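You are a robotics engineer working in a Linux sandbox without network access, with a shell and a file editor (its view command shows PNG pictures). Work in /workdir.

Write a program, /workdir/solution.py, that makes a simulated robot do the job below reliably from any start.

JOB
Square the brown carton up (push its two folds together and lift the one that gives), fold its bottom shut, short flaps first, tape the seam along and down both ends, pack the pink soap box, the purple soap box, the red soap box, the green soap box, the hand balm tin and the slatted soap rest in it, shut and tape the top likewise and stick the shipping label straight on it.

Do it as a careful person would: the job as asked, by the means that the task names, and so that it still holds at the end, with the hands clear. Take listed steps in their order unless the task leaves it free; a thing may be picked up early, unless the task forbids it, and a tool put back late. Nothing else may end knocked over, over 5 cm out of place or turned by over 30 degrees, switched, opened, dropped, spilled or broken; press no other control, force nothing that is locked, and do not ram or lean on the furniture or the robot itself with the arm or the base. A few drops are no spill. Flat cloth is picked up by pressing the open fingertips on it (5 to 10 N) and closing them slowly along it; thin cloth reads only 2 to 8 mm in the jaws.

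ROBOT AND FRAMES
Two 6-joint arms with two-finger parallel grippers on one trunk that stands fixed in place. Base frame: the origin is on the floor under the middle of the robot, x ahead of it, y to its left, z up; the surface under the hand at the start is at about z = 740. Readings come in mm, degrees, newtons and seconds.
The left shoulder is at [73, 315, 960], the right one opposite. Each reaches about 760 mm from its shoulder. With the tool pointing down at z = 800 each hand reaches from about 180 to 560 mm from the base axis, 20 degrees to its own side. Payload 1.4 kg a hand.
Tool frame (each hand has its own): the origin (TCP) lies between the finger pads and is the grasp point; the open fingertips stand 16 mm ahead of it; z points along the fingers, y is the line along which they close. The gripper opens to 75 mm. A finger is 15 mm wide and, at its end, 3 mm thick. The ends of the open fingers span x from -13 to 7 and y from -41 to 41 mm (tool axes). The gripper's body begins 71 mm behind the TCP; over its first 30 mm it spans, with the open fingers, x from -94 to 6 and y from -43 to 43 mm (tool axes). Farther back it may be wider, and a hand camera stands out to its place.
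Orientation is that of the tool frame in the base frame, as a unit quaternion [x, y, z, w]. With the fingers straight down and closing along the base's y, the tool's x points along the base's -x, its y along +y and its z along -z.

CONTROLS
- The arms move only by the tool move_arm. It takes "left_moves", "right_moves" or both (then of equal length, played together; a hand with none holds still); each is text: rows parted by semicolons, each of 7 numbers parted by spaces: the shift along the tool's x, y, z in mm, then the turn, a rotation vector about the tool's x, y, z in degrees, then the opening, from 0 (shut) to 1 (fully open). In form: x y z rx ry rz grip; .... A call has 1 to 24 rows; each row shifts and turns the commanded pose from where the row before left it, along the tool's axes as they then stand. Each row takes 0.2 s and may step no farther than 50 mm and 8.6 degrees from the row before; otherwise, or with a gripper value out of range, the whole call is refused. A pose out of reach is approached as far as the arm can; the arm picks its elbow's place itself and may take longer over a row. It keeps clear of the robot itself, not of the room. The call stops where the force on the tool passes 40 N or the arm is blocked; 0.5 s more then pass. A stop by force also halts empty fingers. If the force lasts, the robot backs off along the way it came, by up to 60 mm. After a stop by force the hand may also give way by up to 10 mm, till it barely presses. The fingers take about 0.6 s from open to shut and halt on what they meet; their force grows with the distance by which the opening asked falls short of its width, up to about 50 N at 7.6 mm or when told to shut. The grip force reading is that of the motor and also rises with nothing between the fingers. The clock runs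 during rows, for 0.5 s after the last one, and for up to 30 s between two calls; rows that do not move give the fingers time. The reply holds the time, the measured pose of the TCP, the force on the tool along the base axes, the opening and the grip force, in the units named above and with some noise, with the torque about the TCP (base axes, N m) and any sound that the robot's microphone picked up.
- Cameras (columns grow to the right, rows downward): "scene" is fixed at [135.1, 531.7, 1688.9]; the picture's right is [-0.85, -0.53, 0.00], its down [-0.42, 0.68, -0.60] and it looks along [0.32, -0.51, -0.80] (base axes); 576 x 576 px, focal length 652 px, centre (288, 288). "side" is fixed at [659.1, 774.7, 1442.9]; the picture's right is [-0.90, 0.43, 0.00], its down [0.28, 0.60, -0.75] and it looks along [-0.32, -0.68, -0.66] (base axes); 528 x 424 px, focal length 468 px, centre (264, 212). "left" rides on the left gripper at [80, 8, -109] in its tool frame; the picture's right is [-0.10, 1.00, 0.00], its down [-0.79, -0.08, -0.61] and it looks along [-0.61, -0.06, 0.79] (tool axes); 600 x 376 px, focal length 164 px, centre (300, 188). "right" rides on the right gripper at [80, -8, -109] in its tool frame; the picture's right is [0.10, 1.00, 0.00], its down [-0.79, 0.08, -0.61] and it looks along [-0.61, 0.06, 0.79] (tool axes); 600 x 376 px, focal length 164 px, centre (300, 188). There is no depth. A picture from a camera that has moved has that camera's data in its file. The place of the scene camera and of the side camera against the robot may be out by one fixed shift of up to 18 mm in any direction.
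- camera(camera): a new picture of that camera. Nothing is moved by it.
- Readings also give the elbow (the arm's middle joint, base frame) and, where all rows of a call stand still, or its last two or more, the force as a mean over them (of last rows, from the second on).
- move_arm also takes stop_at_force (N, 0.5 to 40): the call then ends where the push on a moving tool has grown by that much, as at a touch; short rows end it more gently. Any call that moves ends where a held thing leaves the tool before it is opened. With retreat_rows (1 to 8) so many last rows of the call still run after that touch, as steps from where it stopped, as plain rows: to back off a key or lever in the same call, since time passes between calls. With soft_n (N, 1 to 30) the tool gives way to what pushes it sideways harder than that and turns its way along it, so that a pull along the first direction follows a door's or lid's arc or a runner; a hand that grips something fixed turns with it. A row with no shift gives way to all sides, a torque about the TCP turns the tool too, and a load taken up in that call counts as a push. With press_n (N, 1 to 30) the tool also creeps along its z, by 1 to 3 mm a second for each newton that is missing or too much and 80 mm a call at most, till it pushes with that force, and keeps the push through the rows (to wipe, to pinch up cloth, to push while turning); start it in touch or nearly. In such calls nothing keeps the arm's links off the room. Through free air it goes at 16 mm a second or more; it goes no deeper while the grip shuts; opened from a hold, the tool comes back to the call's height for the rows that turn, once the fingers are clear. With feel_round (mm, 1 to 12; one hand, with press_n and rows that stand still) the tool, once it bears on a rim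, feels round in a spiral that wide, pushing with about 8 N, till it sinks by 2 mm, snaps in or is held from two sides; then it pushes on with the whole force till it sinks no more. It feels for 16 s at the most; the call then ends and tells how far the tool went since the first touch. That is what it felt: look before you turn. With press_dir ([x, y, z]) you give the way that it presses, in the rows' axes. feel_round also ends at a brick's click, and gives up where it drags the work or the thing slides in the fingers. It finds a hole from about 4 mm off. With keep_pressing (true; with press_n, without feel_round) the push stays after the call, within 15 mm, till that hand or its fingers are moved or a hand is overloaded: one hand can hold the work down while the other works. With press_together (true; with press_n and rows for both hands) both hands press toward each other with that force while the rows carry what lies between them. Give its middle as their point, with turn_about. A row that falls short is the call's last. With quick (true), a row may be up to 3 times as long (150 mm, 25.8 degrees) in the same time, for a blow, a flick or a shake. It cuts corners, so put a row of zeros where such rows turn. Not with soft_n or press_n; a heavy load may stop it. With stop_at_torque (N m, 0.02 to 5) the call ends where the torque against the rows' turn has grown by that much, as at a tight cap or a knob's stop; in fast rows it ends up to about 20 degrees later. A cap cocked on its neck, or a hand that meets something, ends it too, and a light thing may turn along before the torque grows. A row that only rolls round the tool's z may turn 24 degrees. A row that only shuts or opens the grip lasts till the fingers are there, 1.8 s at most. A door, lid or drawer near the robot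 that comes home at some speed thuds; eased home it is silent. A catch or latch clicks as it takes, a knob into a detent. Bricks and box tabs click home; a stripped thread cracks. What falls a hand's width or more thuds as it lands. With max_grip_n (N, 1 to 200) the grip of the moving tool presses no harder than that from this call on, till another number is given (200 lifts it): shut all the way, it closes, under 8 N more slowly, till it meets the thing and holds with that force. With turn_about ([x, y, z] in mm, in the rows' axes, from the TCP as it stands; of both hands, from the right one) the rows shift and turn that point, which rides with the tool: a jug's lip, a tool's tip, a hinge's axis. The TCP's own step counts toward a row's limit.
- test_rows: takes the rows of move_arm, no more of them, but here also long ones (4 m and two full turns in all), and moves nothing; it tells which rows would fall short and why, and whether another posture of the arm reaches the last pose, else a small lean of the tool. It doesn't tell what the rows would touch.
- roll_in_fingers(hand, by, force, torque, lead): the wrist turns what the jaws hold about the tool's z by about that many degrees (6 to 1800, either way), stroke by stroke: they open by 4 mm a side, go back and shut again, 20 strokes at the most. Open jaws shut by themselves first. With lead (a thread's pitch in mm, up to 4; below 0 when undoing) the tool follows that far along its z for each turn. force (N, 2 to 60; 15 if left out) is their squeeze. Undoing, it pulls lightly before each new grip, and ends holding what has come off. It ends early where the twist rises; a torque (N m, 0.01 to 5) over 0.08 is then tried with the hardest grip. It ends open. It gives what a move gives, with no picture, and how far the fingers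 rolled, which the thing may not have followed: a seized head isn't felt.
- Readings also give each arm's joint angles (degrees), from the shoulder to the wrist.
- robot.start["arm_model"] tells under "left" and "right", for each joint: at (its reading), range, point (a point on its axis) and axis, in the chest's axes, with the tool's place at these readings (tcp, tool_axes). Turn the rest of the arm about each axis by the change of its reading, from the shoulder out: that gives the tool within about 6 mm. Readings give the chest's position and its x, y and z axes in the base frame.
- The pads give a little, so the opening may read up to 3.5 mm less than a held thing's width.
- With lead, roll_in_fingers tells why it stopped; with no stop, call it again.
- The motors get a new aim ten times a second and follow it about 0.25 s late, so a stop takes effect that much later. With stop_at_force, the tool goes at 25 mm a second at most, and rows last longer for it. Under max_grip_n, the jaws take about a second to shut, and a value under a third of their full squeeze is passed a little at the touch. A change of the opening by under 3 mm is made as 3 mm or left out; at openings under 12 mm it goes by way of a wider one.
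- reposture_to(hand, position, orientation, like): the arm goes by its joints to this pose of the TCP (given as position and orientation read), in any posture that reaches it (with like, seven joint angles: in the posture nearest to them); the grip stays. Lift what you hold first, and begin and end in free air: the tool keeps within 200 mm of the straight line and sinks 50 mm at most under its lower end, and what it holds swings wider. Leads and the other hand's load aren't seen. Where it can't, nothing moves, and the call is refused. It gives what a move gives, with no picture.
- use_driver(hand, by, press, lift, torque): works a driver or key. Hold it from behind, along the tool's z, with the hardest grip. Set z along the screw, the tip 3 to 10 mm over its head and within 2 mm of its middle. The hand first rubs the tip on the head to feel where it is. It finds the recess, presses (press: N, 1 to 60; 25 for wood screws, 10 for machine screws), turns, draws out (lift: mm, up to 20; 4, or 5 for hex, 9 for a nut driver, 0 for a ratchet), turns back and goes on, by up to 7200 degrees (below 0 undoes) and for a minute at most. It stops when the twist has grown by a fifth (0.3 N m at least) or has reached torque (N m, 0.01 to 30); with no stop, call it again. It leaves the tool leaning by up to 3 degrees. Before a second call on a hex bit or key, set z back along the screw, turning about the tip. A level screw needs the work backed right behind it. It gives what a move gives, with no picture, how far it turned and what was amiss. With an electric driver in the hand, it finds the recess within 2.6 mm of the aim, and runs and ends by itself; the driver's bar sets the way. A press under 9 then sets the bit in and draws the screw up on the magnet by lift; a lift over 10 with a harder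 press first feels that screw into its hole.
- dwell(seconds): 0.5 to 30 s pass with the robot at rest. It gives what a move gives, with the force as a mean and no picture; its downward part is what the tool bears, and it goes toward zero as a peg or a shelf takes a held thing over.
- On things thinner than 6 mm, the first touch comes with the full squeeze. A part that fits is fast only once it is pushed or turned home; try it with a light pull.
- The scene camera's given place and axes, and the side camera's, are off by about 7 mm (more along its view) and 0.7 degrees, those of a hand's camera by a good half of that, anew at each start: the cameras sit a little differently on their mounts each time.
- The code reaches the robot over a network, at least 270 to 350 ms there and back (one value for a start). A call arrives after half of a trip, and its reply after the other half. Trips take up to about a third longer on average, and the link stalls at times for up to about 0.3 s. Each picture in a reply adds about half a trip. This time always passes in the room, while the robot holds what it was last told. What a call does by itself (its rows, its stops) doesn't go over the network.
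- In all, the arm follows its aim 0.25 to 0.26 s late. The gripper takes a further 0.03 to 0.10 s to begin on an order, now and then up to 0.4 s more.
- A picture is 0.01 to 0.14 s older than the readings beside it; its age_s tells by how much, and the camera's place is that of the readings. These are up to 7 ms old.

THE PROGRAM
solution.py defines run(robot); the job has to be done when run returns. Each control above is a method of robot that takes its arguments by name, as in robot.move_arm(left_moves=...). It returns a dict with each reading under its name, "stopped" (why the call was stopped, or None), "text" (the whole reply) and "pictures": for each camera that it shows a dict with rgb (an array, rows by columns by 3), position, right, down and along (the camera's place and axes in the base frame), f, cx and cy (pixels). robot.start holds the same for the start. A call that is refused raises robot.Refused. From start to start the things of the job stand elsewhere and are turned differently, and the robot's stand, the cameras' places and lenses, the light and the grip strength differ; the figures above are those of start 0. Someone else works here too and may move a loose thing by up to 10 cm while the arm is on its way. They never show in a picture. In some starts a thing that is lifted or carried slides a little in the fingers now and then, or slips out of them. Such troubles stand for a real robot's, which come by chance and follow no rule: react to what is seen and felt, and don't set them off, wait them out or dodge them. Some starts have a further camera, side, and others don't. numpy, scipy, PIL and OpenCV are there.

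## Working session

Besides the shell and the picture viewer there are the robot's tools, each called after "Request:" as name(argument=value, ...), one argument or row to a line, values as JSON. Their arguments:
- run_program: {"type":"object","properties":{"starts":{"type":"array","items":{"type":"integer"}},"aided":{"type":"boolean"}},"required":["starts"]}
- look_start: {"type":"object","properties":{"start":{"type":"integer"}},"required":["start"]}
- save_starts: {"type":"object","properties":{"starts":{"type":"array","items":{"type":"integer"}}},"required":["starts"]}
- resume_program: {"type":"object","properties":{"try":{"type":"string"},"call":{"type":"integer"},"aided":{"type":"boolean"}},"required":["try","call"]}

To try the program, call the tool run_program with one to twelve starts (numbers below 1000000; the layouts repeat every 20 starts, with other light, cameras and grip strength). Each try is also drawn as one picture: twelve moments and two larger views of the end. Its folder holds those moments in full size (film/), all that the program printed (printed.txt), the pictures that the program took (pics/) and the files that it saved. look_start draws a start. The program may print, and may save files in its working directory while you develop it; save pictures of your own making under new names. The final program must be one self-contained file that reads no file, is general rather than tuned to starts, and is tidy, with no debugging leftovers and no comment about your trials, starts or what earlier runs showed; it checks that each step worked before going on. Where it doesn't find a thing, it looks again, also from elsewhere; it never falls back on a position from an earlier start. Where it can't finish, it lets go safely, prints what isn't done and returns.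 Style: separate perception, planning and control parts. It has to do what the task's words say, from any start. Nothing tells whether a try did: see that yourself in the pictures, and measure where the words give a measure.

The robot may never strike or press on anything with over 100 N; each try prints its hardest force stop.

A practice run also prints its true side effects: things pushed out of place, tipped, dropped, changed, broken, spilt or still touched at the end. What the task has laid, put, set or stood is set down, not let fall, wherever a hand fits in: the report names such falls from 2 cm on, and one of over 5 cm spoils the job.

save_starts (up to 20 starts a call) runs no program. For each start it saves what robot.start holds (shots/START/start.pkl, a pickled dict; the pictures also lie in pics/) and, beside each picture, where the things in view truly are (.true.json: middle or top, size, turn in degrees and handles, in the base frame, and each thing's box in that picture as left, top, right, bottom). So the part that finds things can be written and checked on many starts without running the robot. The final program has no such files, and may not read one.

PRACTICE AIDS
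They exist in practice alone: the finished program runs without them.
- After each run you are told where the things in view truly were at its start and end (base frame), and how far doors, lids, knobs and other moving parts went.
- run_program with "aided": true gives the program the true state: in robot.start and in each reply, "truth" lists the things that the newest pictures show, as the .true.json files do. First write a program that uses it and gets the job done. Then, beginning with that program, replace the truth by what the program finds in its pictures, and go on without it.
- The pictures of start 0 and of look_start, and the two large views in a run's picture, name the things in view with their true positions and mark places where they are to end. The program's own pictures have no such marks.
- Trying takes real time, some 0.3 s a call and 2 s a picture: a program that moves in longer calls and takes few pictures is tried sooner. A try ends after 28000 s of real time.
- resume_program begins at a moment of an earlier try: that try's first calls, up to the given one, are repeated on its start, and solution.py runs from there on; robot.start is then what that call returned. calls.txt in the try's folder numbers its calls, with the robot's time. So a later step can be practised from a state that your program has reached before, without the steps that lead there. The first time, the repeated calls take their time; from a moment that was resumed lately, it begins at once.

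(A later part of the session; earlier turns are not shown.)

```bash
cd /workdir; cat src/d_* src/e_*
```

```text
# --------------------------------------------------------------------------------------
# Perception: pictures
# --------------------------------------------------------------------------------------
# How stuff looks once the table is made grey: hue and its range, then the limits of saturation and of brightness
LOOKS = {"card": (35, 16, 0.2, 0.72, 0.25, 9), "wood": (32, 16, 0.38, 1.1, 0.1, 0.95),
         "slats": (32, 14, 0.4, 0.9, 0.62, 9), "tape": (34, 12, 0.66, 1.1, 0.3, 9),
         "pink": (345, 22, 0.14, 0.58, 0.5, 9), "red": (0, 18, 0.55, 1.1, 0.25, 9),
         "purple": (268, 30, 0.17, 1.1, 0.2, 9), "green": (130, 40, 0.16, 1.1, 0.2, 9),
         "white": (0, 360, -1, 0.2, 0.95, 9), "dark": (0, 360, -1, 1.1, -1, 0.36),
         "table": (0, 360, -1, 0.12, 0.45, 1.35)}


def likeness(hsv, stuff):
    """From 0 to 1: how much these colours look like the stuff."""
    hue, hue_range, least_sat, most_sat, least_value, most_value = LOOKS[stuff]
    h, s, v = np.moveaxis(hsv, -1, 0)
    room = ((hue_range - np.abs(wrap(h - hue))) / 8, (s - least_sat) / 0.1, (most_sat - s) / 0.1,
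            (v - least_value) / 0.15, (most_value - v) / 0.15)
    return np.clip(functools.reduce(np.minimum, room) + 0.5, 0, 1)


def sample(image, pixels, outside=None):
    grid = pixels.astype(np.float32).reshape(len(pixels), -1, 2)
    border = cv2.BORDER_REPLICATE if outside is None else cv2.BORDER_CONSTANT
    values = cv2.remap(image, grid, None, cv2.INTER_LINEAR, borderMode=border, borderValue=outside or 0)
    return values.reshape(*pixels.shape[:-1], *image.shape[2:])


def camera_pose(picture):
    axes = np.c_[picture["right"], picture["down"], picture["along"]]
    return Pose(picture["position"], Rotation.from_matrix(axes).as_matrix())


class View:
    """A hand camera's picture, with the posture it was taken in and the parts that the robot hides."""

    def __init__(self, picture, arm, opening, other_arm, grey=None):
        self.hand, self.opening, self.other_arm = arm.hand, opening, other_arm
        self.rgb = cv2.GaussianBlur(picture["rgb"], (0, 0), 0.6)
        self.focal, self.centre = picture["f"], vec(picture["cx"], picture["cy"]) - 0.5
        self.joints = joints_for(arm.hand, camera_pose(picture) @ arm.given_mount.inv())
        self.set_arm(arm)
        self.grey = self._table_colour() if grey is None else grey

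    def set_arm(self, arm):
        self.tool = arm.at(self.joints)
        self.camera = self.tool @ arm.mount
        self.hidden = np.zeros(self.rgb.shape[:2], np.uint8)
        parts = [list(itertools.product((-94, 8), (-48, 48), (-62, -125)))]
        for side in (1, -1):
            inner = side * self.opening / 2
            finger = ((7, 4, 17), (-13, 4, 17), (8, 12, -20), (8, 29, -50), (8, 29, -65), (-94, 29, -55))
            parts.append([(x, inner + side * y, z) for x, out, z in finger for y in (0, out)])
        for corners in parts:
            cv2.fillConvexPoly(self.hidden, cv2.convexHull(np.int32(self.project(self.tool.apply(corners)))), 1)
        for *centre, radius in self.other_arm:
            depth = self.depth(vec(*centre))
            if depth > 30:
                size = 1.2 * radius * self.focal * np.linalg.norm(centre - self.camera.p) / depth ** 2
                cv2.circle(self.hidden, tuple(np.int32(self.project(vec(*centre)))), int(min(size, 200)), 1, -1)
        self.hidden = cv2.dilate(self.hidden, np.ones((9, 9), np.uint8))

    def depth(self, points):
        return (points - self.camera.p) @ self.camera.R[:, 2]

    def project(self, points):
        local = (points - self.camera.p) @ self.camera.R
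        return local[..., :2] / np.maximum(local[..., 2:], 1) * self.focal + self.centre

    def rays(self, pixels):
        return np.c_[(pixels - self.centre) / self.focal, np.ones(len(pixels))] @ self.camera.R.T

    def shows(self, pixels):
        return sample(self.hidden, pixels, outside=1) == 0

    def colours(self, pixels=None):
        """Hue, saturation and brightness against the table's, at these pixels or all over."""
        rgb = self.rgb if pixels is None else sample(self.rgb, pixels)
        return cv2.cvtColor((rgb / self.grey).astype(np.float32), cv2.COLOR_RGB2HSV)

    def _table_colour(self):
        """The table is the bluest of what fills much of the view down."""
        spots = np.stack(np.meshgrid(np.arange(300, 560, 4.0), np.arange(-450, 450, 4.0), [TABLE]), -1)[:, :, 0]
        pixels = self.project(spots)
        rgb = sample(self.rgb, pixels)[self.shows(pixels)].astype(float) + 1
        rgb = rgb[rgb.min(axis=1) > 50]
        warmth = rgb[:, :2].sum(axis=1) / rgb[:, 2]
        low, high = np.percentile(warmth, (8, 35))
        return np.median(rgb[(warmth >= low) & (warmth <= high)], axis=0)


# --------------------------------------------------------------------------------------
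# Perception: fitting solids to pictures
# --------------------------------------------------------------------------------------
def rim_points(solid, eye, spacing):
    """Points on a solid's outline as seen from eye, the edges' directions, and ways out of the solid (all local)."""
    half = solid.size / 2
    if solid.drum:
        angles = np.linspace(0, 2 * np.pi, max(8, int(2 * np.pi * half[0] / spacing)), endpoint=False)
        out = np.c_[np.cos(angles), np.sin(angles), 0 * angles]
        near_side = out @ eye > half[0]
        height = np.where(near_side, -1, 1) * np.sign(eye[2]) * half[2]
        return out * half[0] + np.outer(height, Z), np.cross(Z, out), out + np.outer(np.sign(height), Z)
    points, ways, outs = [], [], []
    for a, (j, k) in enumerate(((1, 2), (2, 0), (0, 1))):
        for sj, sk in itertools.product((1, -1), repeat=2):
            if solid.size[a] > 12 and (eye[j] * sj > half[j]) != (eye[k] * sk > half[k]):
                count = max(2, int(solid.size[a] / spacing))
                out = np.zeros((count, 3))
                out[:, j], out[:, k] = sj, sk
                edge = out * half
                edge[:, a] = ((np.arange(count) + 0.5) / count - 0.5) * (solid.size[a] - 4)
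                points.append(edge)
                ways.append(np.tile(np.eye(3)[a], (count, 1)))
                outs.append(out)
    return [np.vstack(part) if part else np.zeros((0, 3)) for part in (points, ways, outs)]


def outline(view, solids, others, spacing=4.0):
    """Where the view should show the solids' borders against other stuff:
    the points, the outward normals in the picture, and the numbers of their solids."""
    parts = []
    for i, solid in enumerate(solids):
        if solid.stuff:
            eye = solid.pose.inv().apply(view.camera.p)
            points, ways, outs = rim_points(solid, eye, spacing * max(100, np.linalg.norm(eye)) / view.focal)
            R = solid.pose.R.T
            parts.append(np.c_[solid.pose.apply(points), ways @ R, outs @ R, np.full(len(points), i)])
    rows = np.vstack(parts)
    if len(rows):
        rows = rows[(view.depth(rows[:, :3]) > 25) & view.shows(view.project(rows[:, :3]))]
    if not len(rows):
        return np.zeros((0, 3)), np.zeros((0, 2)), np.zeros(0, int)
    points, pixels = rows[:, :3], view.project(rows[:, :3])
    normals = (view.project(points + rows[:, 3:6]) - pixels)[:, ::-1] * (1, -1)
    normals *= np.sign(((view.project(points + rows[:, 6:9]) - pixels) * normals).sum(axis=1))[:, None]
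    normals /= np.linalg.norm(normals, axis=1)[:, None] + 1e-9
    everything, owners = Solids(solids + others), rows[:, 9].astype(int)
    stuffs = np.array([solid.stuff or "" for solid in solids + others] + [""])
    beyond = everything.hits(view.camera.p, view.rays(pixels + 1.5 * normals))
    behind = stuffs[np.where(np.isfinite(beyond.min(axis=0)), beyond.argmin(axis=0), -1)]
    before = everything.hits(view.camera.p, points - view.camera.p)
    before[owners, np.arange(len(owners))] = np.inf
    keep = (before.min(axis=0) > 0.985) & (behind != stuffs[owners])
    return points[keep], normals[keep], owners[keep]


def match_edges(view, pixels, normals, stuffs, reach):
    """How far along each normal the stuff truly ends, and how plainly (0 to 1)."""
    steps = np.arange(-reach - 2, reach + 2.01, 0.5)
    line = pixels[:, None] + steps[None, :, None] * normals[:, None]
    lab = cv2.cvtColor(sample(view.rgb, line).astype(np.float32) / 255, cv2.COLOR_RGB2Lab) * (0.6, 1, 1)
    change = np.linalg.norm(lab[:, 5:-3] - lab[:, 3:-5], axis=2) * view.shows(line[:, 4:-4])
    hsv, like = view.colours(line), np.zeros(line.shape[:2])
    for stuff in set(stuffs):
        like[stuffs == stuff] = likeness(hsv[stuffs == stuff], stuff)
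    inside, outside = np.maximum(like[:, :-8], like[:, 2:-6]), like[:, 8:]
    steps, rows = steps[4:-4], np.arange(len(pixels))
    merit = change * (0.1 + inside) * (1.3 - outside) * np.exp(-0.5 * (steps / reach) ** 2)
    best = np.clip(merit.argmax(axis=1), 1, len(steps) - 2)
    for _ in range(2):
        rise = np.sign(change[rows, best + 1] - change[rows, best - 1]).astype(int)
        best = np.clip(best + rise * (change[rows, best + rise] > change[rows, best]), 1, len(steps) - 2)
    a, b, c = (change[rows, best + i] for i in (-1, 0, 1))
    between = np.clip(0.5 * (a - c) / np.minimum(a - 2 * b + c, -1e-6), -1, 1)
    return steps[best] + 0.5 * between, np.clip(b / 4, 0, 1) * np.clip(0.2 + inside[rows, best], 0, 1)


def twists(poses, moved):
    """The small motions (turn in radians, shift at the origin) that take poses to moved."""
    turn = Rotation.from_matrix([b.R @ a.R.T for a, b in zip(poses, moved)]).as_rotvec()
    shift = np.array([b.p - a.p for a, b in zip(poses, moved)])
    return np.c_[turn, shift - np.cross(turn, [a.p for a in poses])]


class Fit:
    """Adjusts a model's numbers till its outline lies on the views' edges.
    model(numbers) gives the views' camera poses and the solids; spread says how far each number may be off."""

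    EDGE_NOISE = 2.0  # pixels, as neighbouring points err alike
    CAMERA_PLAY = vec(0.002, 0.002, 0.002, 0.6, 0.6, 0.6)  # radians and mm

    def __init__(self, views, model, usual, spread, others, reaches, start=None, play=1.0):
        self.views, self.model, self.others = views, model, others
        usual, spread = np.array(usual, float), np.array(spread, float)
        count = len(usual)
        scale = np.r_[spread, np.tile(self.CAMERA_PLAY * play, len(views))]
        off = np.zeros(len(scale))
        off[:count] = 0 if start is None else (start - usual) / spread
        cameras, solids = model(usual + spread * off[:count])
        poses = cameras + [solid.pose for solid in solids]
        motions = []
        for change in np.diag(spread) * 0.01:
            cameras, solids = model(usual + spread * off[:count] + change)
            motions.append(twists(poses, cameras + [solid.pose for solid in solids]) * 100)
        self.motions = np.stack(motions, axis=2)
        for reach in reaches:
            slopes, misses, plain = self._measure(usual + spread * off[:count], off * scale, reach, scale)
            step = np.zeros(len(off))
            for softness in (reach / 2, reach / 3, reach / 4, reach / 5):
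                weights = plain / (1 + ((misses - slopes @ step) / max(softness, 0.6)) ** 2) / self.EDGE_NOISE ** 2
                normal = slopes.T @ (slopes * weights[:, None]) + np.eye(len(off))
                step = np.linalg.solve(normal, slopes.T @ (weights * misses) - off)
            off += step
        self.numbers = usual + spread * off[:count]
        self.doubt = spread * np.sqrt(np.diag(np.linalg.inv(normal))[:count])
        self.agrees = (np.abs(misses - slopes @ step) < 1.2) & (plain > 0.5)
        self.share = self.agrees.sum() / max(len(self.agrees), 15)

    def _measure(self, numbers, values, reach, scale):
        (cameras, solids), count = self.model(numbers), len(numbers)
        stuffs = np.array([solid.stuff or "" for solid in solids])
        slopes, misses, plain, self.marks = [np.zeros((0, len(values)))], [[]], [[]], []
        for i, (view, camera) in enumerate(zip(self.views, cameras)):
            own = slice(count + 6 * i, count + 6 * i + 6)
            kept, view.camera = view.camera, Pose(camera.p + values[own][3:],
                                                  from_rotvec(np.degrees(values[own][:3])) @ camera.R)
            points, normals, owners = outline(view, solids, self.others)
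            if len(points):
                pixels = view.project(points)
                miss, how = match_edges(view, pixels, normals, stuffs[owners], reach)
                across = np.c_[normals * view.focal, -((pixels - view.centre) * normals).sum(axis=1)]
                pull = across @ view.camera.R.T / view.depth(points)[:, None]
                slope = np.zeros((len(points), len(values)))
                motion = self.motions[len(cameras) + owners] - self.motions[i]
                slope[:, :count] = np.einsum("ni,nik->nk", np.c_[np.cross(points, pull), pull], motion)
                slope[:, own] = -np.c_[np.cross(points - view.camera.p, pull), pull] * scale[own]
                slopes.append(slope)
                misses.append(miss)
                plain.append(how)
                self.marks.append((i, pixels, owners))
            view.camera = kept
        return np.vstack(slopes), np.concatenate(misses), np.concatenate(plain)


def nudged(pose, numbers):
    """The pose shifted by (x, y) and turned about the upright by the third number."""
    return Pose(pose.p + (*numbers[:2], 0), rot(Z, numbers[2]) @ pose.R)


def search(views, shape, guess, span, turns, step, others=()):
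    """Tries a shape at places round the guess. Gives the best pose, and by how much its stuff lies
    more inside its outline than outside (0 to 1)."""
    line = np.arange(-span, span + 0.1, step)
    shifts = np.stack(np.meshgrid(line, line, [0.0]), axis=-1).reshape(-1, 3)
    scores, counts = np.zeros((2, len(turns), len(shifts)))
    stuffs = np.array([solid.stuff or "" for solid in shape(guess)])
    for view in views:
        hsv = view.colours()
        maps = {stuff: np.where(view.hidden, np.nan, cv2.GaussianBlur(likeness(hsv, stuff), (0, 0), 1)).astype(np.float32)
                for stuff in set(stuffs) - {""}}
        mask, view.hidden = view.hidden, np.zeros_like(view.hidden)
        for i, turn in enumerate(turns):
            points, normals, owners = outline(view, shape(nudged(guess, (0, 0, turn))), list(others), 2.5 * step)
            for stuff, like in maps.items():
                own = stuffs[owners] == stuff
                if own.any():
                    pixels = view.project(points[own] + shifts[:, None])
                    aside = normals[own] * np.maximum(0.8 * step * view.focal / view.depth(points[own]), 1.5)[:, None]
                    contrast = sample(like, pixels - aside, np.nan) - sample(like, pixels + aside, np.nan)
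                    scores[i] += np.nansum(contrast, axis=1)
                    counts[i] += 0.35 * own.sum() + 0.65 * np.isfinite(contrast).sum(axis=1)
        view.hidden = mask
    scores /= np.maximum(counts, 6)
    i, j = np.unravel_index(scores.argmax(), scores.shape)
    return nudged(guess, (*shifts[j, :2], turns[i])), scores[i, j]


# --------------------------------------------------------------------------------------
# Perception: finding the things and the arms' errors
# --------------------------------------------------------------------------------------
FINE = (5, 3, 2, 2)


def calibrate(arms, views, poses, others, reaches):
    """Fits the arms' errors and the things' places to all views at once, and sets the views right."""
    count = len(Arm.SPREAD)

    def unpack(numbers):
        fitted = {hand: Arm(hand, arms[hand].given_mount, numbers[i * count:(i + 1) * count])
                  for i, hand in enumerate(HANDS)}
        return fitted, dict(zip(poses, map(nudged, poses.values(), numbers[2 * count:].reshape(-1, 3))))

    def model(numbers):
        fitted, places = unpack(numbers)
        return ([fitted[view.hand].at(view.joints) @ fitted[view.hand].mount for view in views],
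                [solid for name, place in places.items() for solid in SHAPES[name](place)])

    spread = np.r_[Arm.SPREAD, Arm.SPREAD, np.tile((40, 40, 8), len(poses))]
    start = np.r_[arms["left"].errors, arms["right"].errors, np.zeros(3 * len(poses))]
    fit = Fit(views, model, 0 * spread, spread, others, reaches, start)
    arms, poses = unpack(fit.numbers)
    for view in views:
        view.set_arm(arms[view.hand])
    return arms, poses, fit


def settle(views, shape, guess, others, reaches=FINE, more=(), more_spread=()):
    """Fits shape(pose, *more numbers) to the views from a near guess. Gives the pose and the fit."""
    cameras = [view.camera for view in views]
    fit = Fit(views, lambda numbers: (cameras, shape(nudged(guess, numbers), *numbers[3:])),
              (0, 0, 0, *more), (25, 25, 12, *more_spread), others, reaches)
    return nudged(guess, fit.numbers), fit


def nearest_views(views, point, count):
    def cost(view):
        seen = view.depth(point) > 50 and view.shows(view.project(point)[None])[0]
        ray = point - view.camera.p
        return np.linalg.norm(ray) ** 2 / max(-ray[2], 1) + (0 if seen else 1e4)

    return sorted(views, key=cost)[:count]


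def find(views, shape, guess, span, turns, others, step=4.0):
    """Searches for a shape and fits it. Gives the pose and how well it agrees (0 to 1)."""
    pose, contrast = search(views, shape, guess, span, list(turns), step)
    pose, fit = settle(views, shape, pose, others)
    return pose, min(fit.share, 2 * contrast)


def find_sheets(views, others):
    """The sheets of paper that lean at the back of the bench, as one slab for each strip of the table."""
    xs, slabs = np.arange(480, 800, 4.0), []
    for middle in range(-420, 421, 70):
        spots = np.array([(x, middle + y, TABLE) for x in xs for y in (-24, -8, 8, 24)])
        shades = []
        for view in views:
            pixels = view.project(spots)
            seen = view.shows(pixels) & (view.depth(spots) > 50)
            for near in (0 * X, -25 * X, 25 * Y, -25 * Y):
                seen &= Solids(others).hits(view.camera.p, spots + near - view.camera.p).min(axis=0) > 1
            shades.append(np.ma.array(view.colours(pixels[:, None])[:, 0, 2], mask=~seen).reshape(len(xs), -1))
        shades = np.ma.hstack(shades)
        rises = shades[4:] - shades[:-4]
        rise = np.ma.median(rises, axis=1).filled(0) * (rises.count(axis=1) >= 10)
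        if rise.max() > 0.12:
            foot = xs[np.argmax(rise > max(0.12, 0.5 * rise.max())) + 2]
            slabs.append(Solid(Pose((foot, middle, TABLE), rot(Y, SHEET_LEAN)) @ Pose((50, 0, 160)), (100, 180, 320)))
    return slabs


def find_thing(views, room, name, guess, span, turns, step=4.0):
    """Finds a thing of known shape, puts it into the room, and tells how sure that is (0 to 1)."""
    pose, sure = find(nearest_views(views, guess.p, 4), SHAPES[name], guess, span, turns,
                      room.without("table", name), step)
    room.put(name, pose)
    return sure


def map_bench(views, arms, room):
    """Finds the arms' errors and the things on the bench. Tells how sure the least sure finding is."""
    others = room.without("table")
    guess = search(views[:1], lying_carton, upright((370, 50, TABLE), 0), 160, range(-20, 21, 4), 8)[0]
    fitted, poses, _ = calibrate(arms, views[:1], {"carton": guess}, others, (24, 16, 10, 6))
    fitted, poses, fit = calibrate(fitted, views, poses, others, (24, 16, 10, 6, 4, 3, 2))
    arms.update(fitted)
    room.put("carton", poses["carton"])
    sure = [fit.share,
            find_thing(views, room, "feeder", upright((470, -440, TABLE + BOARD + FEEDER_HEIGHT), 0), 200, range(-24, 25, 6), 6)]
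    beside = upright((*room.poses["feeder"].p[:2], TABLE), room.poses["feeder"].yaw)
    sure += [find_thing(views, room, "gun", beside @ Pose((-120, 130, BOARD + GUN_HALF)), 130, range(-18, 19, 3)),
             find_thing(views, room, "tool board", beside @ Pose((-35, 62, 0)), 60, range(-6, 7, 3)),
             find_thing(views, room, "goods board", upright((420, 350, TABLE), 0), 190, range(-90, 90, 3), 6)]
    room.solids["goods"] = resting((315, 155, SOAP[2]), None)(room.poses["goods board"].shifted(Z * BOARD))
    room.solids["sheets"] = find_sheets(views, room.without("table"))
    return sure


PULL_IN = (10, 6, 4, 3, 2, 2)


def find_lying(views, guess, shears, span, others):
    """The carton on a long wall, opened to about one of these angles: its place, its angle, and how sure that is."""
    turns = range(-span // 5, span // 5 + 1, 4)
    tried = [(*search(views, lambda place: lying_carton(place, shear), guess, span, turns, 5), shear) for shear in shears]
    place, _, shear = max(tried, key=lambda found: found[1])
    place, fit = settle(views, lying_carton, place, others, PULL_IN, (shear,), (8,))
    return place, fit.numbers[3], fit.share


def find_standing(views, expected, span, others):
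    """The standing carton with its upper flaps as they are, and how sure that is."""
    def shape(place, *flaps):
        return expected.at(place, flaps or None).solids()

    guess = search(views, shape, expected.place, span, range(-span // 3, span // 3 + 1, 5), 5)[0] if span else expected.place
    place, fit = settle(views, shape, guess, others, PULL_IN, expected.flaps, (10,) * 4)
    return expected.at(place, fit.numbers[3:]), fit.share
```

```bash
cd /workdir; cat src/f_* src/g_*
```

```text
# --------------------------------------------------------------------------------------
# Planning: ways through the room
# --------------------------------------------------------------------------------------
def route(arm, start, goal, opening, obstacles, other_arm, held=(), room_wanted=22.0):
    """Poses from start to goal that keep the arm and what it holds (balls in the tool frame) clear,
    and by how many mm the best way found falls short of that."""

    def gap(q):
        pose = arm.at(q)
        if arm.margin(pose) < -1:
            return -99.0
        balls = np.vstack([arm_balls(arm.hand, pose, opening), placed(pose, held)])
        return min(obstacles.gap(balls), ball_gap(balls, other_arm) - 15)

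    q0, q1 = arm.joints(start), arm.joints(goal)
    if q0 is None or q1 is None:
        return [goal], 0.0
    gap0, gap1 = gap(q0), gap(q1)
    chance = np.random.default_rng(0)
    best, least = None, np.inf
    for trial in range(400):
        spread = vec(12, 14, 14, 14, 8, 8) * min(1.8, 0.4 + trial / 40)
        parts = np.sort(chance.uniform(0, 1, 0 if trial == 0 else 1 if trial < 80 else 2))
        vias = [np.clip(q0 + (q1 - q0) * t + chance.normal(size=6) * spread, JOINT_LOW + 5, JOINT_HIGH - 5)
                for t in parts]
        knots = [q0, *vias, q1]
        way = np.vstack([np.linspace(a, b, int(np.abs((b - a) * (1.5, 1.5, 1, 1, 1, 0.7)).max() / 6) + 2)[1:]
                         for a, b in zip(knots, knots[1:])])
        short = 0.0
        for i in chance.permutation(len(way)):
            wanted = min(room_wanted, gap0 - 1 + 4 * (i + 1), gap1 - 1 + 4 * (len(way) - 1 - i))
            short = max(short, wanted - gap(way[i]))
            if short >= least:
                break
        if short < least:
            best, least = way, short
        if least == 0:
            break
    return [arm.at(q) for q in best[:-1]] + [goal], least


def parked(hand):
    return tip_pose(vec(290, 350 * SIDE[hand], 1010), rot(Y, -12) @ DOWN)


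def survey_poses(hand):
    """Views of the table from postures unlike enough to show all of an arm's errors."""
    postures = ((-24, -8, 100, 68, 0, -24), (-9, -9, 133, 22, 21, 42), (-3, 42, 75, 75, -43, 2),
                (-1, 7, 123, 79, -39, -81), (-57, -27, 160, -10, 6, -64), (-53, 22, 97, 68, 40, -37),
                (-61, 14, 110, 65, 25, 105))
    mirror = vec(SIDE[hand], 1, 1, 1, SIDE[hand], SIDE[hand])
    return [arm_chain(hand, mirror * posture)[0] for posture in postures]


# --------------------------------------------------------------------------------------
# Planning: how the hands take and push things
# --------------------------------------------------------------------------------------
FINGER_GIVE = 0.25  # mm for each newton by which a fingertip bends away unread
SQUEEZE = 28.0
PUSH_TIP = vec(-3, 0, FINGERTIP)


class FoldPush:
    """A fingertip at each fold of the lying carton: the shut left fingers, and the open right hand's outer finger."""

    OPENING = {"left": 0.0, "right": 50.0}
    TIP = {"left": vec(0, 0, FINGERTIP), "right": vec(7, -25, FINGERTIP)}

    def __init__(self, flat, along, tilt):
        self.place, self.tilt = flat @ Pose(along * X), tilt

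    def left(self, y, z, force=0.0, lean=None):
        return self._pose("left", y - FINGER_GIVE * force, z, rot(X, -(lean or 20 + force / 3)), (0, -force, 0))

    def right(self, y, z, force=0.0, down=0.0):
        R = rot(X, 18) @ rot(Y, -np.interp(z, (60, 140), (self.tilt, 10)))
        return self._pose("right", y + FINGER_GIVE * force, z, R, (0, force, -down))

    def tip(self, hand, pose):
        return self.place.inv().apply(pose.apply(self.TIP[hand]))

    def _pose(self, hand, y, z, R, push):
        point = self.place(0, y, z)
        return under_load(hand, tip_pose(point, self.place.R @ R @ DOWN, self.TIP[hand]), (self.place.R @ push, point))


def right_fold(shear, below):
    """(y, z) of a point just below the fold that swings up as the carton opens."""
    return -2 - FOLD_LEFT - 160 * cos(shear), 160 * sin(shear) - below


def beside_flat(flat, hand, along, turn, gap, z=5.0):
    """The shut fingers standing beside the flat carton, on this hand's side."""
    y = (FOLD_LEFT if hand == "left" else FOLD_RIGHT) + SIDE[hand] * (gap + 3 + 10 * sin(turn))
    return tip_pose(flat(along, y, z), flat.R @ rot(Z, -SIDE[hand] * turn) @ DOWN, PUSH_TIP)


def behind_flap(tube, gap, above=0.0):
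    """The shut left fingers hanging behind the edge of the lying tube's upper flap."""
    return tip_pose(tube(-ON_FLAPS - 5 - gap, 0, 2 * HALF_WIDTH - 10 + above), tube.R @ rot(X, -12) @ rot(Z, -90) @ DOWN)


def tumble_poses(hand, tube, goal, pitch, skew, along):
    """A pinch on the lying tube's upper near flap that stands it up at goal: the tool's poses, step by step."""
    lying = Pose(Z * (HALF_WIDTH + CARD / 2))
    R = rot(Z, -SIDE[hand] * skew) @ rot(X, 90 * SIDE[hand]) @ TOOL_AT_ZERO
    hold = tip_pose(vec(-LONG_HINGE - 40, along, HALF_WIDTH), R)
    poses = [(tube @ lying @ hold).turned(tube.R @ rot(Y, pitch) @ tube.R.T, (tube @ lying)(-LONG_HINGE - 50, 0, HALF_WIDTH))]
    for tilt, lift in ((pitch + 4, 4), (30, 12), (45, 15), (60, 15), (75, 15), (92, 18), (92, 0)):
        height = ON_FLAPS * sin(tilt) + (HALF_WIDTH + CARD / 2) * abs(cos(min(tilt, 90))) + lift
        poses.append(tube.toward(goal, min(1, (tilt - pitch) / (90 - pitch))) @ Pose(height * Z, rot(Y, tilt)) @ hold)
    return poses


def pinching(carton, which, angle, along, tilt, depth=35.0):
    """A pinch on a flap from its edge, this far along it, with the hand leaning toward that end."""
    flap = carton.flap(which, angle)
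    return flap @ tip_pose(vec(0, along, FLAP - depth), rot(Z, -math.copysign(90, tilt)) @ rot(Y, -abs(tilt)) @ DOWN)


# The edge of a finger that can bear on a flap: the tip's two corners, then the hollow back up to the hand.
FINGER_EDGE = np.array([(7, 0, 16)] + [(np.interp(z, (-55, -52, -46, -36, -25, -12, 2, 16),
                                                  (-94, -76, -58, -41, -29, -21, -16, -13)), 0, z)
                                       for z in np.linspace(16, -55, 40)])
SHORT_OF, LONG_OF = {"left": LEFT, "right": RIGHT}, {"left": FAR, "right": NEAR}


def against(flap, R, radius, gap):
    """The tool pose, turned as R, whose fingers bear on the flap's outer face with their tips this far from the crease."""
    edge = (FINGER_EDGE - PUSH_TIP) @ R.T @ flap.R
    nearest = edge[edge[:, 2] + radius <= FLAP + 1, 0].min()
    return tip_pose(flap(gap - nearest, 0, radius), R, PUSH_TIP)


def on_short_flap(carton, hand, angle, gap=0.0):
    """The left hand comes with the back of its fingers down, so that it can go on to hold both flaps."""
    if hand == "left":
        R = rot(Y, -np.interp(angle, (30, 90), (25, 15))) @ rot(Z, 90) @ rot(Y, np.interp(angle, (20, 70), (30, 41)))
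    else:
        R = rot(Z, 90) @ rot(Y, -np.interp(angle, (25, 90), (20, 50)))
    return against(carton.flap(SHORT_OF[hand], angle), carton.place.R @ R @ DOWN, 66, gap)


def on_long_flap(carton, hand, angle, gap=0.0):
    ahead = np.interp(angle, (20, 80), (20, 10)) if hand == "left" else 0
    lean = np.interp(angle, (30, 65), (29, 45))
    R = rot(Z, -90) @ rot(Y, -ahead) @ rot(X, -SIDE[hand] * lean) @ rot(Z, -SIDE[hand] * 90)
    return against(carton.flap(LONG_OF[hand], angle), carton.place.R @ R @ DOWN, 64, gap)


def across_short_flaps(carton, y, height, lean, pushes=(0, 0), x=-17.0):
    """The left fingers' backs as a bar: the tips at y on one short flap, the roots on the other."""
    R = carton.place.R @ rot(Y, -12) @ rot(Z, 90) @ rot(Y, lean) @ DOWN
    tip, root = (carton.place(x, y + back, carton.short_hinge + height) for back in (0, 106))
    return under_load("left", tip_pose(tip, R, (-13, 0, FINGERTIP)), (-pushes[0] * Z, tip), (-pushes[1] * Z, root))


def far_flap_pinch(carton, angle):
    return pinching(carton, FAR, angle, -70, -40, 38)


def near_flap_pinch(carton, angle):
    return pinching(carton, NEAR, angle, -35, -30, 38)


def astride_seam(carton, height, push=0.0):
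    """The left fingertips on both long flaps, toward the end where the tape arrives last."""
    point = carton.place(0, 55, carton.top + height)
    R = carton.place.R @ rot(X, -30) @ rot(Z, -90) @ DOWN
    return under_load("left", tip_pose(point, R, (7, 0, FINGERTIP)), (-push * Z, point))


def beside_seam(carton, height, push=0.0):
    """The left fingertips on one long flap, out of the gun's way."""
    point = carton.place(60, 30, carton.top + height)
    R = carton.place.R @ rot(Y, 35) @ rot(X, -10) @ rot(Z, -90) @ DOWN
    return under_load("left", tip_pose(point, R, (7, 0, FINGERTIP)), (-push * Z, point))


# The right hand's two holds on the gun's handle: the one that reaches it where it is kept, and the one for taping.
CARRY_HOLD = Pose((20, 0, -4), DOWN)
TAPING_HOLD = Pose((45, 0, -4), rot(Y, -15) @ np.diag([1.0, -1, -1]))
GUN_BALLS = np.array([(-45, 0, 0, 18), (-15, 0, 0, 18), (232, -31, 0, 30), (205, -15, 0, 34), (130, 25, 0, 36)]
                     + [(*(ROLL[:2] + 34 * vec(cos(a), sin(a))), z, 20) for a in range(0, 360, 45) for z in (-9, 9)], float)


def with_gun(gun, hold, push=(0, 0, 0)):
    """What the right hand aims at to hold the gun in this pose, with the roller pushing."""
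    return under_load("right", gun @ hold, (GUN_WEIGHT * Z, gun.apply(GUN_MASS_CENTRE)), (vec(*push), gun.apply(ROLLER)))


def gun_on(carton, y, height, tilt, x=0.0):
    """The gun head down, its roller across the seam at y and this high over the top, its handle tilted forward."""
    R = carton.place.R @ rot(X, -tilt) @ np.c_[-Z, -Y, -X]
    return Pose(carton.place(x, y, carton.top + height) - R @ ROLLER, R)


# --------------------------------------------------------------------------------------
# Planning: where on the bench to do each step
# --------------------------------------------------------------------------------------
class Planner:
    """Picks places and holds that leave the joints and the other things the most room.
    A move is (hand, pose, opening) and maybe the balls of what the hand holds."""

    def __init__(self, arms, room):
        self.arms, self.room = arms, room

    def ease(self, moves, obstacles, floor=-np.inf, sweep=()):
        """1 where there is ample room for all moves and for the balls of sweep, below 0 where there is none."""
        worst = min(1.0, obstacles.gap(sweep) / 15) if len(sweep) else 1.0
        for hand, pose, opening, *held in moves:
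            if worst <= floor:
                break
            worst = min(worst, self.arms[hand].margin(pose) / 12)
            if worst > floor:
                worst = min(worst, obstacles.gap(np.vstack([arm_balls(hand, pose, opening), placed(pose, held)])) / 20)
        return worst

    def best(self, options, moves, but=("carton",), cost=lambda option: 0.0, sweep=lambda option: ()):
        """The option whose ease is greatest once its cost is taken off, and that ease."""
        obstacles = self.room.obstacles("table", *but)
        chosen, merit = None, -np.inf
        for option in sorted(options, key=cost):
            if 1 - cost(option) <= merit:
                break
            rating = self.ease(moves(option), obstacles, merit + cost(option), sweep(option)) - cost(option)
            if rating > merit:
                chosen, merit = option, rating
        return chosen, merit + cost(chosen)

    def place(self, usual, span, turns, moves, sweep, step=15.0):
        """The easiest place near the usual one."""
        line = np.arange(-span, span + 0.1, step)
        options = [upright(usual.p + (x, y, 0), usual.yaw + turn) for x in line for y in line for turn in turns]
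        return self.best(options, moves, sweep=sweep, cost=lambda place: apart(place, usual) / 400)[0]

    def look_pose(self, hand, target, distance, elevation, other_arm):
        """A pose from which the hand's camera sees the target past the fingers, from its own side if it can."""
        def pose(option):
            bearing, rise, roll, farther = option
            facing = rot(Z, -SIDE[hand] * bearing) @ rot(Y, min(elevation + rise, 90) - 90)
            R = facing @ rot(Z, roll) @ rot(Y, 10) @ DOWN
            return Pose(target + facing @ Z * (distance + farther) - R @ self.arms[hand].mount.p, R)

        options = [option for option in itertools.product(range(-30, 121, 15), (-20, -10, 0, 10), (-30, 0, 30), (-40, 0, 60))
                   if ball_gap(placed(pose(option), (0, 0, -70, 110)), other_arm) > 20]
        option, _ = self.best(options, lambda o: [(hand, pose(o), 0)], but=(),
                              cost=lambda o: abs(o[0] - 45) / 200 + abs(o[1]) / 80 + abs(o[2]) / 300 + abs(o[3]) / 400)
        return pose(option)

    def fold_push(self, flat):
        def moves(option):
            push = FoldPush(flat, *option)
            yield "right", push.right(FOLD_RIGHT - 9, 0), 50
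            yield "right", push.right(FOLD_RIGHT, 5, SQUEEZE), 50
            yield "right", push.right(*right_fold(92, 10)).shifted(-sidestep(flat) * Y), 50
            yield "left", push.left(FOLD_LEFT + 9, 0, lean=8), 0
            yield "left", push.left(FOLD_LEFT - 12, 0), 0

        option, ease = self.best(itertools.product(range(-36, 37, 12), (0, 10, 20, 28)), moves,
                                 cost=lambda o: abs(o[0]) / 200 + abs(o[1] - 15) / 150)
        return FoldPush(flat, *option), ease

    def nudge(self, flat, by):
        """The hand and its poses that shift the flat carton sideways, to where its folds are easier to get at."""
        hand = max(HANDS, key=lambda hand: self.fold_push(flat @ Pose(-SIDE[hand] * by * Y))[1])

        def poses(option):
            return [beside_flat(flat, hand, *option, gap, z) for gap, z in ((5, 70), (5, 5), (-by, 5), (5 - by, 70))]

        option, _ = self.best(itertools.product(range(-100, 101, 10), (0, 45, 90)),
                              lambda o: ((hand, pose, 0) for pose in poses(o)), cost=lambda o: abs(o[0]) / 150)
        return hand, poses(option)

    def tumble(self, tube, goal):
        """The hand and its poses for standing the tube up, and their ease."""
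        def poses(option):
            way = tumble_poses(option[0], tube, goal, *option[1:])
            return [way[0] @ Pose(-55 * Z), *way, way[-1] @ Pose(-55 * Z)]

        options = itertools.product(HANDS, (6, 12, 18, 24), (20, 30, 40), (-20, 0, 20))
        option, ease = self.best(options, lambda o: ((o[0], pose, 40) for pose in poses(o)),
                                 cost=lambda o: o[1] / 60 + abs(o[3]) / 200)
        return option[0], poses(option), ease

    def taping_place(self, carton):
        return self.place(upright((415, -25, TABLE), 65), 75, range(-15, 16, 5),
                          lambda place: taping_moves(carton.at(place)), footprint)

    def folding_place(self, carton):
        return self.place(upright((375, 0, TABLE), -20), 75, range(-18, 25, 6),
                          lambda place: folding_moves(carton.at(place)), footprint)


def sidestep(flat):
    """How far the carton is pushed to the right as it opens, to bring it to the middle of the bench."""
    return float(np.clip(flat.p[1], 50, 130))


def footprint(place, radius=143.0):
    """Balls round all that the standing carton may sweep as it turns."""
    return np.array([(*(place.p + (radius * cos(a), radius * sin(a), 3)), 0) for a in range(0, 360, 20)])


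def folding_moves(carton):
    yield "right", far_flap_pinch(carton, 60), 0
    yield "left", across_short_flaps(carton, -50, 0, 38, (4, 4)), 0
    for hand in HANDS:
        for angle, gap in ((0, 40), (45, -10), (92, -5)):
            yield hand, on_short_flap(carton, hand, angle, gap), 20
    yield "right", far_flap_pinch(carton, 0) @ Pose(-50 * Z), 45
    yield "right", far_flap_pinch(carton, 0), 45
    yield "left", near_flap_pinch(carton, 0) @ Pose(-50 * Z), 45
    yield "left", near_flap_pinch(carton, 0), 45


def taping_moves(carton):
    held = placed(TAPING_HOLD.inv(), GUN_BALLS)
    for y, height, tilt in ((-145, -42, 0), (-122, 18, 0), (115, -46, 46), (78, 14, 42), (150, -45, 25)):
        yield "right", with_gun(gun_on(carton, y, height, tilt), TAPING_HOLD), HANDLE_WIDTH, *held
    for angle in (0, 35):
        yield "left", near_flap_pinch(carton, angle), 0
    for hand in HANDS:
        for angle, gap in ((15, 40), (55, -10), (94, -5)):
            yield hand, on_long_flap(carton, hand, angle, gap), 50
    yield "left", astride_seam(carton, 60), 68
    yield "left", astride_seam(carton, 0, 24), 35
    yield "left", beside_seam(carton, 0, 22), 0
```

```bash
cd /workdir; cat src/h_* src/i_* src/y_*
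```

```text
# --------------------------------------------------------------------------------------
# Control: the arms
# --------------------------------------------------------------------------------------
class Trouble(Exception):
    """A step didn't work."""


class Arms:
    """Moves the hands through true poses in the base frame and keeps their readings."""

    def __init__(self, robot):
        self.robot = robot
        self.reading = robot.start
        self.heard = []
        self.told = {hand: self.read_pose(hand) for hand in HANDS}
        self.opening = {hand: min(self.width(hand), FULL_OPENING) for hand in HANDS}
        self.model = {hand: Arm(hand, self.told[hand].inv() @ camera_pose(robot.start["pictures"][hand]))
                      for hand in HANDS}

    def read_pose(self, hand):
        turn = Rotation.from_quat(self.reading[hand + "_orientation"])
        return Pose(self.reading[hand + "_position"], turn.as_matrix())

    def pose(self, hand):
        return self.model[hand].true(self.read_pose(hand))

    def aim(self, hand):
        return self.model[hand].true(self.told[hand])

    def tip(self, hand):
        return self.pose(hand)(0, 0, FINGERTIP)

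    def force(self, hand):
        return vec(*self.reading[hand + "_ft_force"])

    def width(self, hand):
        return self.reading[hand + "_gripper_width"]

    def balls(self, hand):
        return arm_balls(hand, self.pose(hand), self.width(hand))

    def move(self, ways, openings=None, step=40.0, turn=8.0, **options):
        """Leads each hand through its pose or list of poses, in time with the other.
        False if it ended early at a touch that the options asked for."""
        ways = {hand: [self.model[hand].to_read(pose) for pose in ([way] if isinstance(way, Pose) else way)]
                for hand, way in ways.items()}
        self.opening.update(openings or {})
        rows = {hand: [] for hand in ways}
        last = dict(self.told)
        for goals in zip(*ways.values()):
            legs = [(hand, last[hand], goal) for hand, goal in zip(ways, goals)]
            count = max(max(np.linalg.norm(b.p - a.p) / step, np.linalg.norm(rotvec(a.R.T @ b.R)) / turn)
                        for _, a, b in legs)
            count = max(1, math.ceil(count - 1e-6))
            for hand, a, b in legs:
                rows[hand] += [a.toward(b, (i + 1) / count) for i in range(count)]
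                last[hand] = b
        for first in range(0, len(next(iter(rows.values()))), 24):
            moves = {hand + "_moves": self._rows(hand, rows[hand][first:first + 24]) for hand in ways}
            self._take(self.robot.move_arm(**moves, **options))
            if self.reading["stopped"] or "out of reach" in self.reading["text"]:
                self.resync(*ways)
                if "stop_at_force" in options:
                    return False
                raise Trouble(f"a move ended early ({self.reading['stopped'] or 'out of reach'})")
        return True

    def go(self, hand, way, opening=None, **options):
        return self.move({hand: way}, None if opening is None else {hand: opening}, **options)

    def grip(self, hand, opening, **options):
        self.opening[hand] = opening
        self._take(self.robot.move_arm(**{hand + "_moves": self._rows(hand, [self.told[hand]])}, **options))
        return self.width(hand)

    def dwell(self, seconds):
        self._take(self.robot.dwell(seconds=seconds))

    def resync(self, *hands):
        """Takes where the hands are for what they were told: true after a stop and in free air."""
        for hand in hands:
            self.told[hand] = self.read_pose(hand)

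    def picture(self, hand):
        return self.robot.camera(camera=hand)["pictures"][hand]

    def _take(self, reading):
        self.reading = reading
        for line in reading["text"].splitlines():
            if line.startswith("heard:"):
                self.heard += [sound.strip() for sound in line[6:].split(",")]

    def _rows(self, hand, poses):
        rows = []
        for pose in poses:
            leg = self.told[hand].inv() @ pose
            numbers = (*leg.p, *rotvec(leg.R), self.opening[hand] / FULL_OPENING)
            rows.append(" ".join(f"{number:.4f}" for number in numbers))
            self.told[hand] = pose
        return ";".join(rows)


# --------------------------------------------------------------------------------------
# Control: moving and looking
# --------------------------------------------------------------------------------------
SURE = 0.55


class Cell:
    """The robot at its bench, with what it knows of the things there."""

    def __init__(self, robot):
        self.arms, self.room = Arms(robot), Room()
        self.plan = Planner(self.arms.model, self.room)
        self.grey = dict.fromkeys(HANDS)
        self.carton = self.shear = self.gun_home = None

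    def travel(self, hand, goal, opening=None, held=(), but=(), aim=lambda pose: pose):
        """Takes a hand to goal through free air. aim makes up for a load."""
        arms = self.arms
        width = max(arms.width(hand), opening or 0)
        way, short = route(arms.model[hand], arms.pose(hand), goal, width, self.room.obstacles(*but),
                           arms.balls(other(hand)), held)
        if short: log(f"   route {hand} short {short:.0f}")  #DEV
        if short > 20:
            raise Trouble(f"no free way for the {hand} hand")
        arms.go(hand, [aim(pose) for pose in way], opening, step=48, turn=8.5)

    def park(self, *hands):
        for hand in hands:
            if apart(self.arms.pose(hand), parked(hand)) > 20:
                self.travel(hand, parked(hand))

    def view(self, hand):
        arms = self.arms
        view = View(arms.picture(hand), arms.model[hand], arms.width(hand), arms.balls(other(hand)), self.grey[hand])
        self.grey[hand] = view.grey
        keep_view(view)  #DEV
        return view

    def look(self, target, hands=HANDS, distance=340.0, elevation=50.0):
        for hand in hands:
            self.travel(hand, self.plan.look_pose(hand, target, distance, elevation, self.arms.balls(other(hand))), 0)
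        return [self.view(hand) for hand in hands]

    def look_for(self, what, target, finder, hands=HANDS, distance=340.0):
        """Looks till finder(views, span) is sure: first near the target, then farther round and from elsewhere."""
        for span, farther, elevation in ((45, 0, 50), (135, 60, 70), (225, 90, 40)):
            views = self.look(target, hands, distance + farther, elevation)
            if finder(views, span) >= SURE or finder(views, span + 90) >= SURE:
                return views
        raise Trouble(f"the {what} can't be found")

    def confirm(self, name, finder, hands):
        """Looks from where the hands are whether a thing still stands where it was seen."""
        before = self.room.poses[name]
        if finder([self.view(hand) for hand in hands], 45) < SURE or apart(self.room.poses[name], before) > 18:
            raise Trouble(f"the {name} has been moved")

    def touch(self, hand, beyond):
        """Moves toward beyond till the hand touches something. Gives its pose there."""
        self.arms.go(hand, beyond, stop_at_force=4)
        return self.arms.pose(hand)

    def pinch(self, hand, what, least, most, force=200):
        width = self.arms.grip(hand, 0, max_grip_n=force)
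        if not least <= width <= most:
            raise Trouble(f"the {what} isn't in the fingers")
        return width

    def note_lying(self, views, span, shears=None):
        place, shear, sure = find_lying(views, self.room.poses["carton"], shears or (self.shear,), span,
                                        self.room.without("table", "carton"))
        log(f"   lying {fp(place)} shear {shear:.0f} sure {sure:.2f}"); truth(self, None)  #DEV
        if sure >= SURE:
            self.set_lying(place, shear)
        return sure

    def set_lying(self, place, shear):
        self.shear = shear
        self.room.put("carton", place, lying_carton(place, shear))

    def note_standing(self, views, span):
        carton, sure = find_standing(views, self.carton, span, self.room.without("table", "carton"))
        log(f"   standing {fp(carton.place)} flaps {np.round(carton.flaps)} sure {sure:.2f}"); truth(self, None)  #DEV
        if sure >= SURE:
            self.set_standing(carton)
        return sure

    def set_standing(self, carton):
        self.carton = carton
        self.room.put("carton", carton.place, carton.solids())

    def look_at_carton(self):
        self.look_for("carton", self.carton.place(0, 0, self.carton.middle + 30), self.note_standing)
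        return self.carton




# ---------------- development hooks ----------------
import pickle, time, traceback, glob, os
np.set_printoptions(precision=1,suppress=True,linewidth=250)
class D: f=None; n=0; seen={}; all={}; nv=0; step=''; aided=False; cell=None
def log(*a):
    if D.f is None: D.f=open('log.txt','w')
    print(*a,file=D.f,flush=True)
def fp(P): return f"({P.p[0]:.0f},{P.p[1]:.0f},{P.yaw:.1f})"
def freeze(o):
    if isinstance(o,dict): return {k:freeze(v) for k,v in o.items()}
    if type(o) in (list,tuple): return type(o)(freeze(v) for v in o)
    if type(o).__name__ in ('Pose','Solid','Room','Carton','Arm','View'): return {'__c':type(o).__name__,**freeze(o.__dict__)}
    return o
def thaw(o):
    if isinstance(o,dict):
        d={k:thaw(v) for k,v in o.items() if k!='__c'}
        if '__c' not in o: return d
        x=object.__new__(globals()[o['__c']]); x.__dict__.update(d); return x
    if type(o) in (list,tuple): return type(o)(thaw(v) for v in o)
    return o
def state(c): return freeze(dict(cell={k:v for k,v in c.__dict__.items() if k not in('arms','plan')},told=c.arms.told,opening=c.arms.opening,model=c.arms.model,n=D.n,all=D.all))
def keep_view(v):
    pickle.dump(dict(view=freeze({k:x for k,x in v.__dict__.items()}),truth=D.seen,step=D.step,state=state(D.cell)),open(f'v{D.n:04d}_{v.hand[0]}.pkl','wb'))
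class Spy:
    def __init__(s,r): s.r=r; s.start=r.start; s.Refused=r.Refused
    def __getattr__(s,k):
        def call(**kw):
            r=getattr(s.r,k)(**kw); D.n+=1
            if k=='camera':
                D.seen={t['name']:t for t in r.get('truth',[])}; D.all.update(D.seen)
            else:
                a=D.cell.arms
                with open('rec.pkl','ab') as f: pickle.dump(dict(n=D.n,step=D.step,aim={h:(a.told[h].p,a.told[h].R) for h in HANDS},**{q:v for q,v in r.items() if q not in('pictures','truth')}),f)
                extra=[l for l in r['text'].split('\n') if not l.startswith(('time_s','left_','right_','chest','stops so far','left joints','right joints'))]
                if extra and 'stop_at_force' not in kw: log(f'   TEXT[{D.n}]',[e[:160] for e in extra])
            return r
        return call
def true_carton(T):
    A=[];B=[]
    for w,(y,z) in {'front':(0,-81.7),'back':(0,81.7),'left':(111.7,0),'right':(-111.7,0)}.items():
        t=T.get('brown carton' if w=='front' else f'brown carton {w} wall')
        if t: A.append((0,y,z)); B.append(t['centre'])
        for e,k in (('bottom',-1),('top',1)):
            t=T.get(f'brown carton {w} {e} flap')
            if t: A.append((k*(46.5 if y else 50.5),y,z)); B.append(t['pivot'])
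    A=np.array(A,float);B=np.array(B,float)
    if len(A)<3: return None
    R=Rotation.align_vectors(B-B.mean(0),A-A.mean(0))[0].as_matrix(); return Pose(B.mean(0)-R@A.mean(0),R)
def truth(cell,tag,cam='scene'):
    """log the true carton; with a tag a scene picture is taken first"""
    if not D.aided: return
    if tag is not None:
        r=cell.arms.robot.camera(camera=cam)
        if tag: cv2.imwrite(f's{D.n:04d}_{tag}.jpg',r['pictures'][cam]['rgb'][...,::-1])
    T=D.seen; C=true_carton(T); lw=T.get('brown carton left wall',{}).get('now'); txt=''
    if C is not None and lw is not None and lw<75 or C is None:
        t=T.get('brown carton'); txt=f"front {t['centre']} {wrap(t['yaw']+90,180)}" if t else ''
    else:
        yaw=wrap(heading(C.R[:,1])-90,180) if abs(C.R[2,1])<.7 else heading(C.R[:,2])
        txt=f"({C.p[0]:.0f},{C.p[1]:.0f},{yaw:.1f}) z{C.p[2]-TABLE:.0f} up{C.R[2]*57}"
        if cell.carton is not None and abs(C.R[2,0])>.9:
            W=upright(C.p,cell.carton.place.yaw+wrap(yaw-cell.carton.place.yaw,180)).inv(); fl=['?']*4
            for k,t in T.items():
                if 'flap' in k and 'carton' in k:
                    p=W.apply(t['pivot'])
                    if p[2]>0: fl[int(p[0]>0) if abs(p[0])>abs(p[1]) else 2+int(p[1]>0)]=f"{t['now']:.0f}"
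            txt+=' flaps '+' '.join(fl)
        else: txt+=' '+' '.join(f"{''.join(w[0] for w in k[13:].split()).upper()}={t['now']:.0f}" for k,t in T.items() if 'flap' in k and 'carton' in k and abs(t['now'])>2 and abs(t['now']-90)>2)
    log(f"      [{D.n}] TRUE {tag or ''} {txt} shear {lw}")
def log_things(cell):
    o=[]
    for n,k,f in (('gun','red tape gun',lambda t:(t['handles'][0],t['yaw'])),('feeder','shipping label',lambda t:(t['centre'],t['yaw']+90)),('carton','brown carton',lambda t:(t['centre'],t['yaw']+90))):
        if k in D.all: p,y=f(D.all[k]); P=cell.room.poses[n]; o.append(f"{n} {fp(P)} err {np.r_[P.p[:2]-p[:2],wrap(P.yaw-y,180)]}")
    log('  ',*o)
def run(robot):
    D.aided='truth' in robot.start; first=0; ck=None
    if robot.start['time_s']>1:
        ck=pickle.load(open(FROM,'rb'))
        Arms.__init__=lambda s,r:s.__dict__.update(robot=r,reading=r.start,heard=[],**{k:thaw(ck[k]) for k in('told','opening','model')})
    cell=D.cell=Cell(Spy(robot))
    if ck:
        cell.__dict__.update(thaw(ck['cell'])); cell.plan.room=cell.room; first=ck['next']; D.n=ck['n']; D.all=ck['all']
    t0=time.time()
    try:
        for i,step in enumerate(STEPS[:globals().get('UPTO',99)]):
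            if i<first: continue
            D.step=step.__name__; log(f"== {i} {D.step} [{D.n}] t={cell.arms.reading['time_s']} real {time.time()-t0:.0f}")
            do(cell,step) if 'do' in globals() else step(cell)
            cell.arms.dwell(.5); r=cell.arms.reading
            pickle.dump(dict(state(cell),next=i+1,at=r['left_position']),open(f"ck_{i:02d}_{r['time_s']:.1f}.pkl",'wb'))
        log(f"== END [{D.n}] t={cell.arms.reading['time_s']} real {time.time()-t0:.0f}")
    except Exception as e:
        log(f'!! [{D.n}]',repr(e),[f"{f.name}:{f.lineno}" for f in traceback.extract_tb(e.__traceback__)[1:]]); truth(cell,'fail')
```

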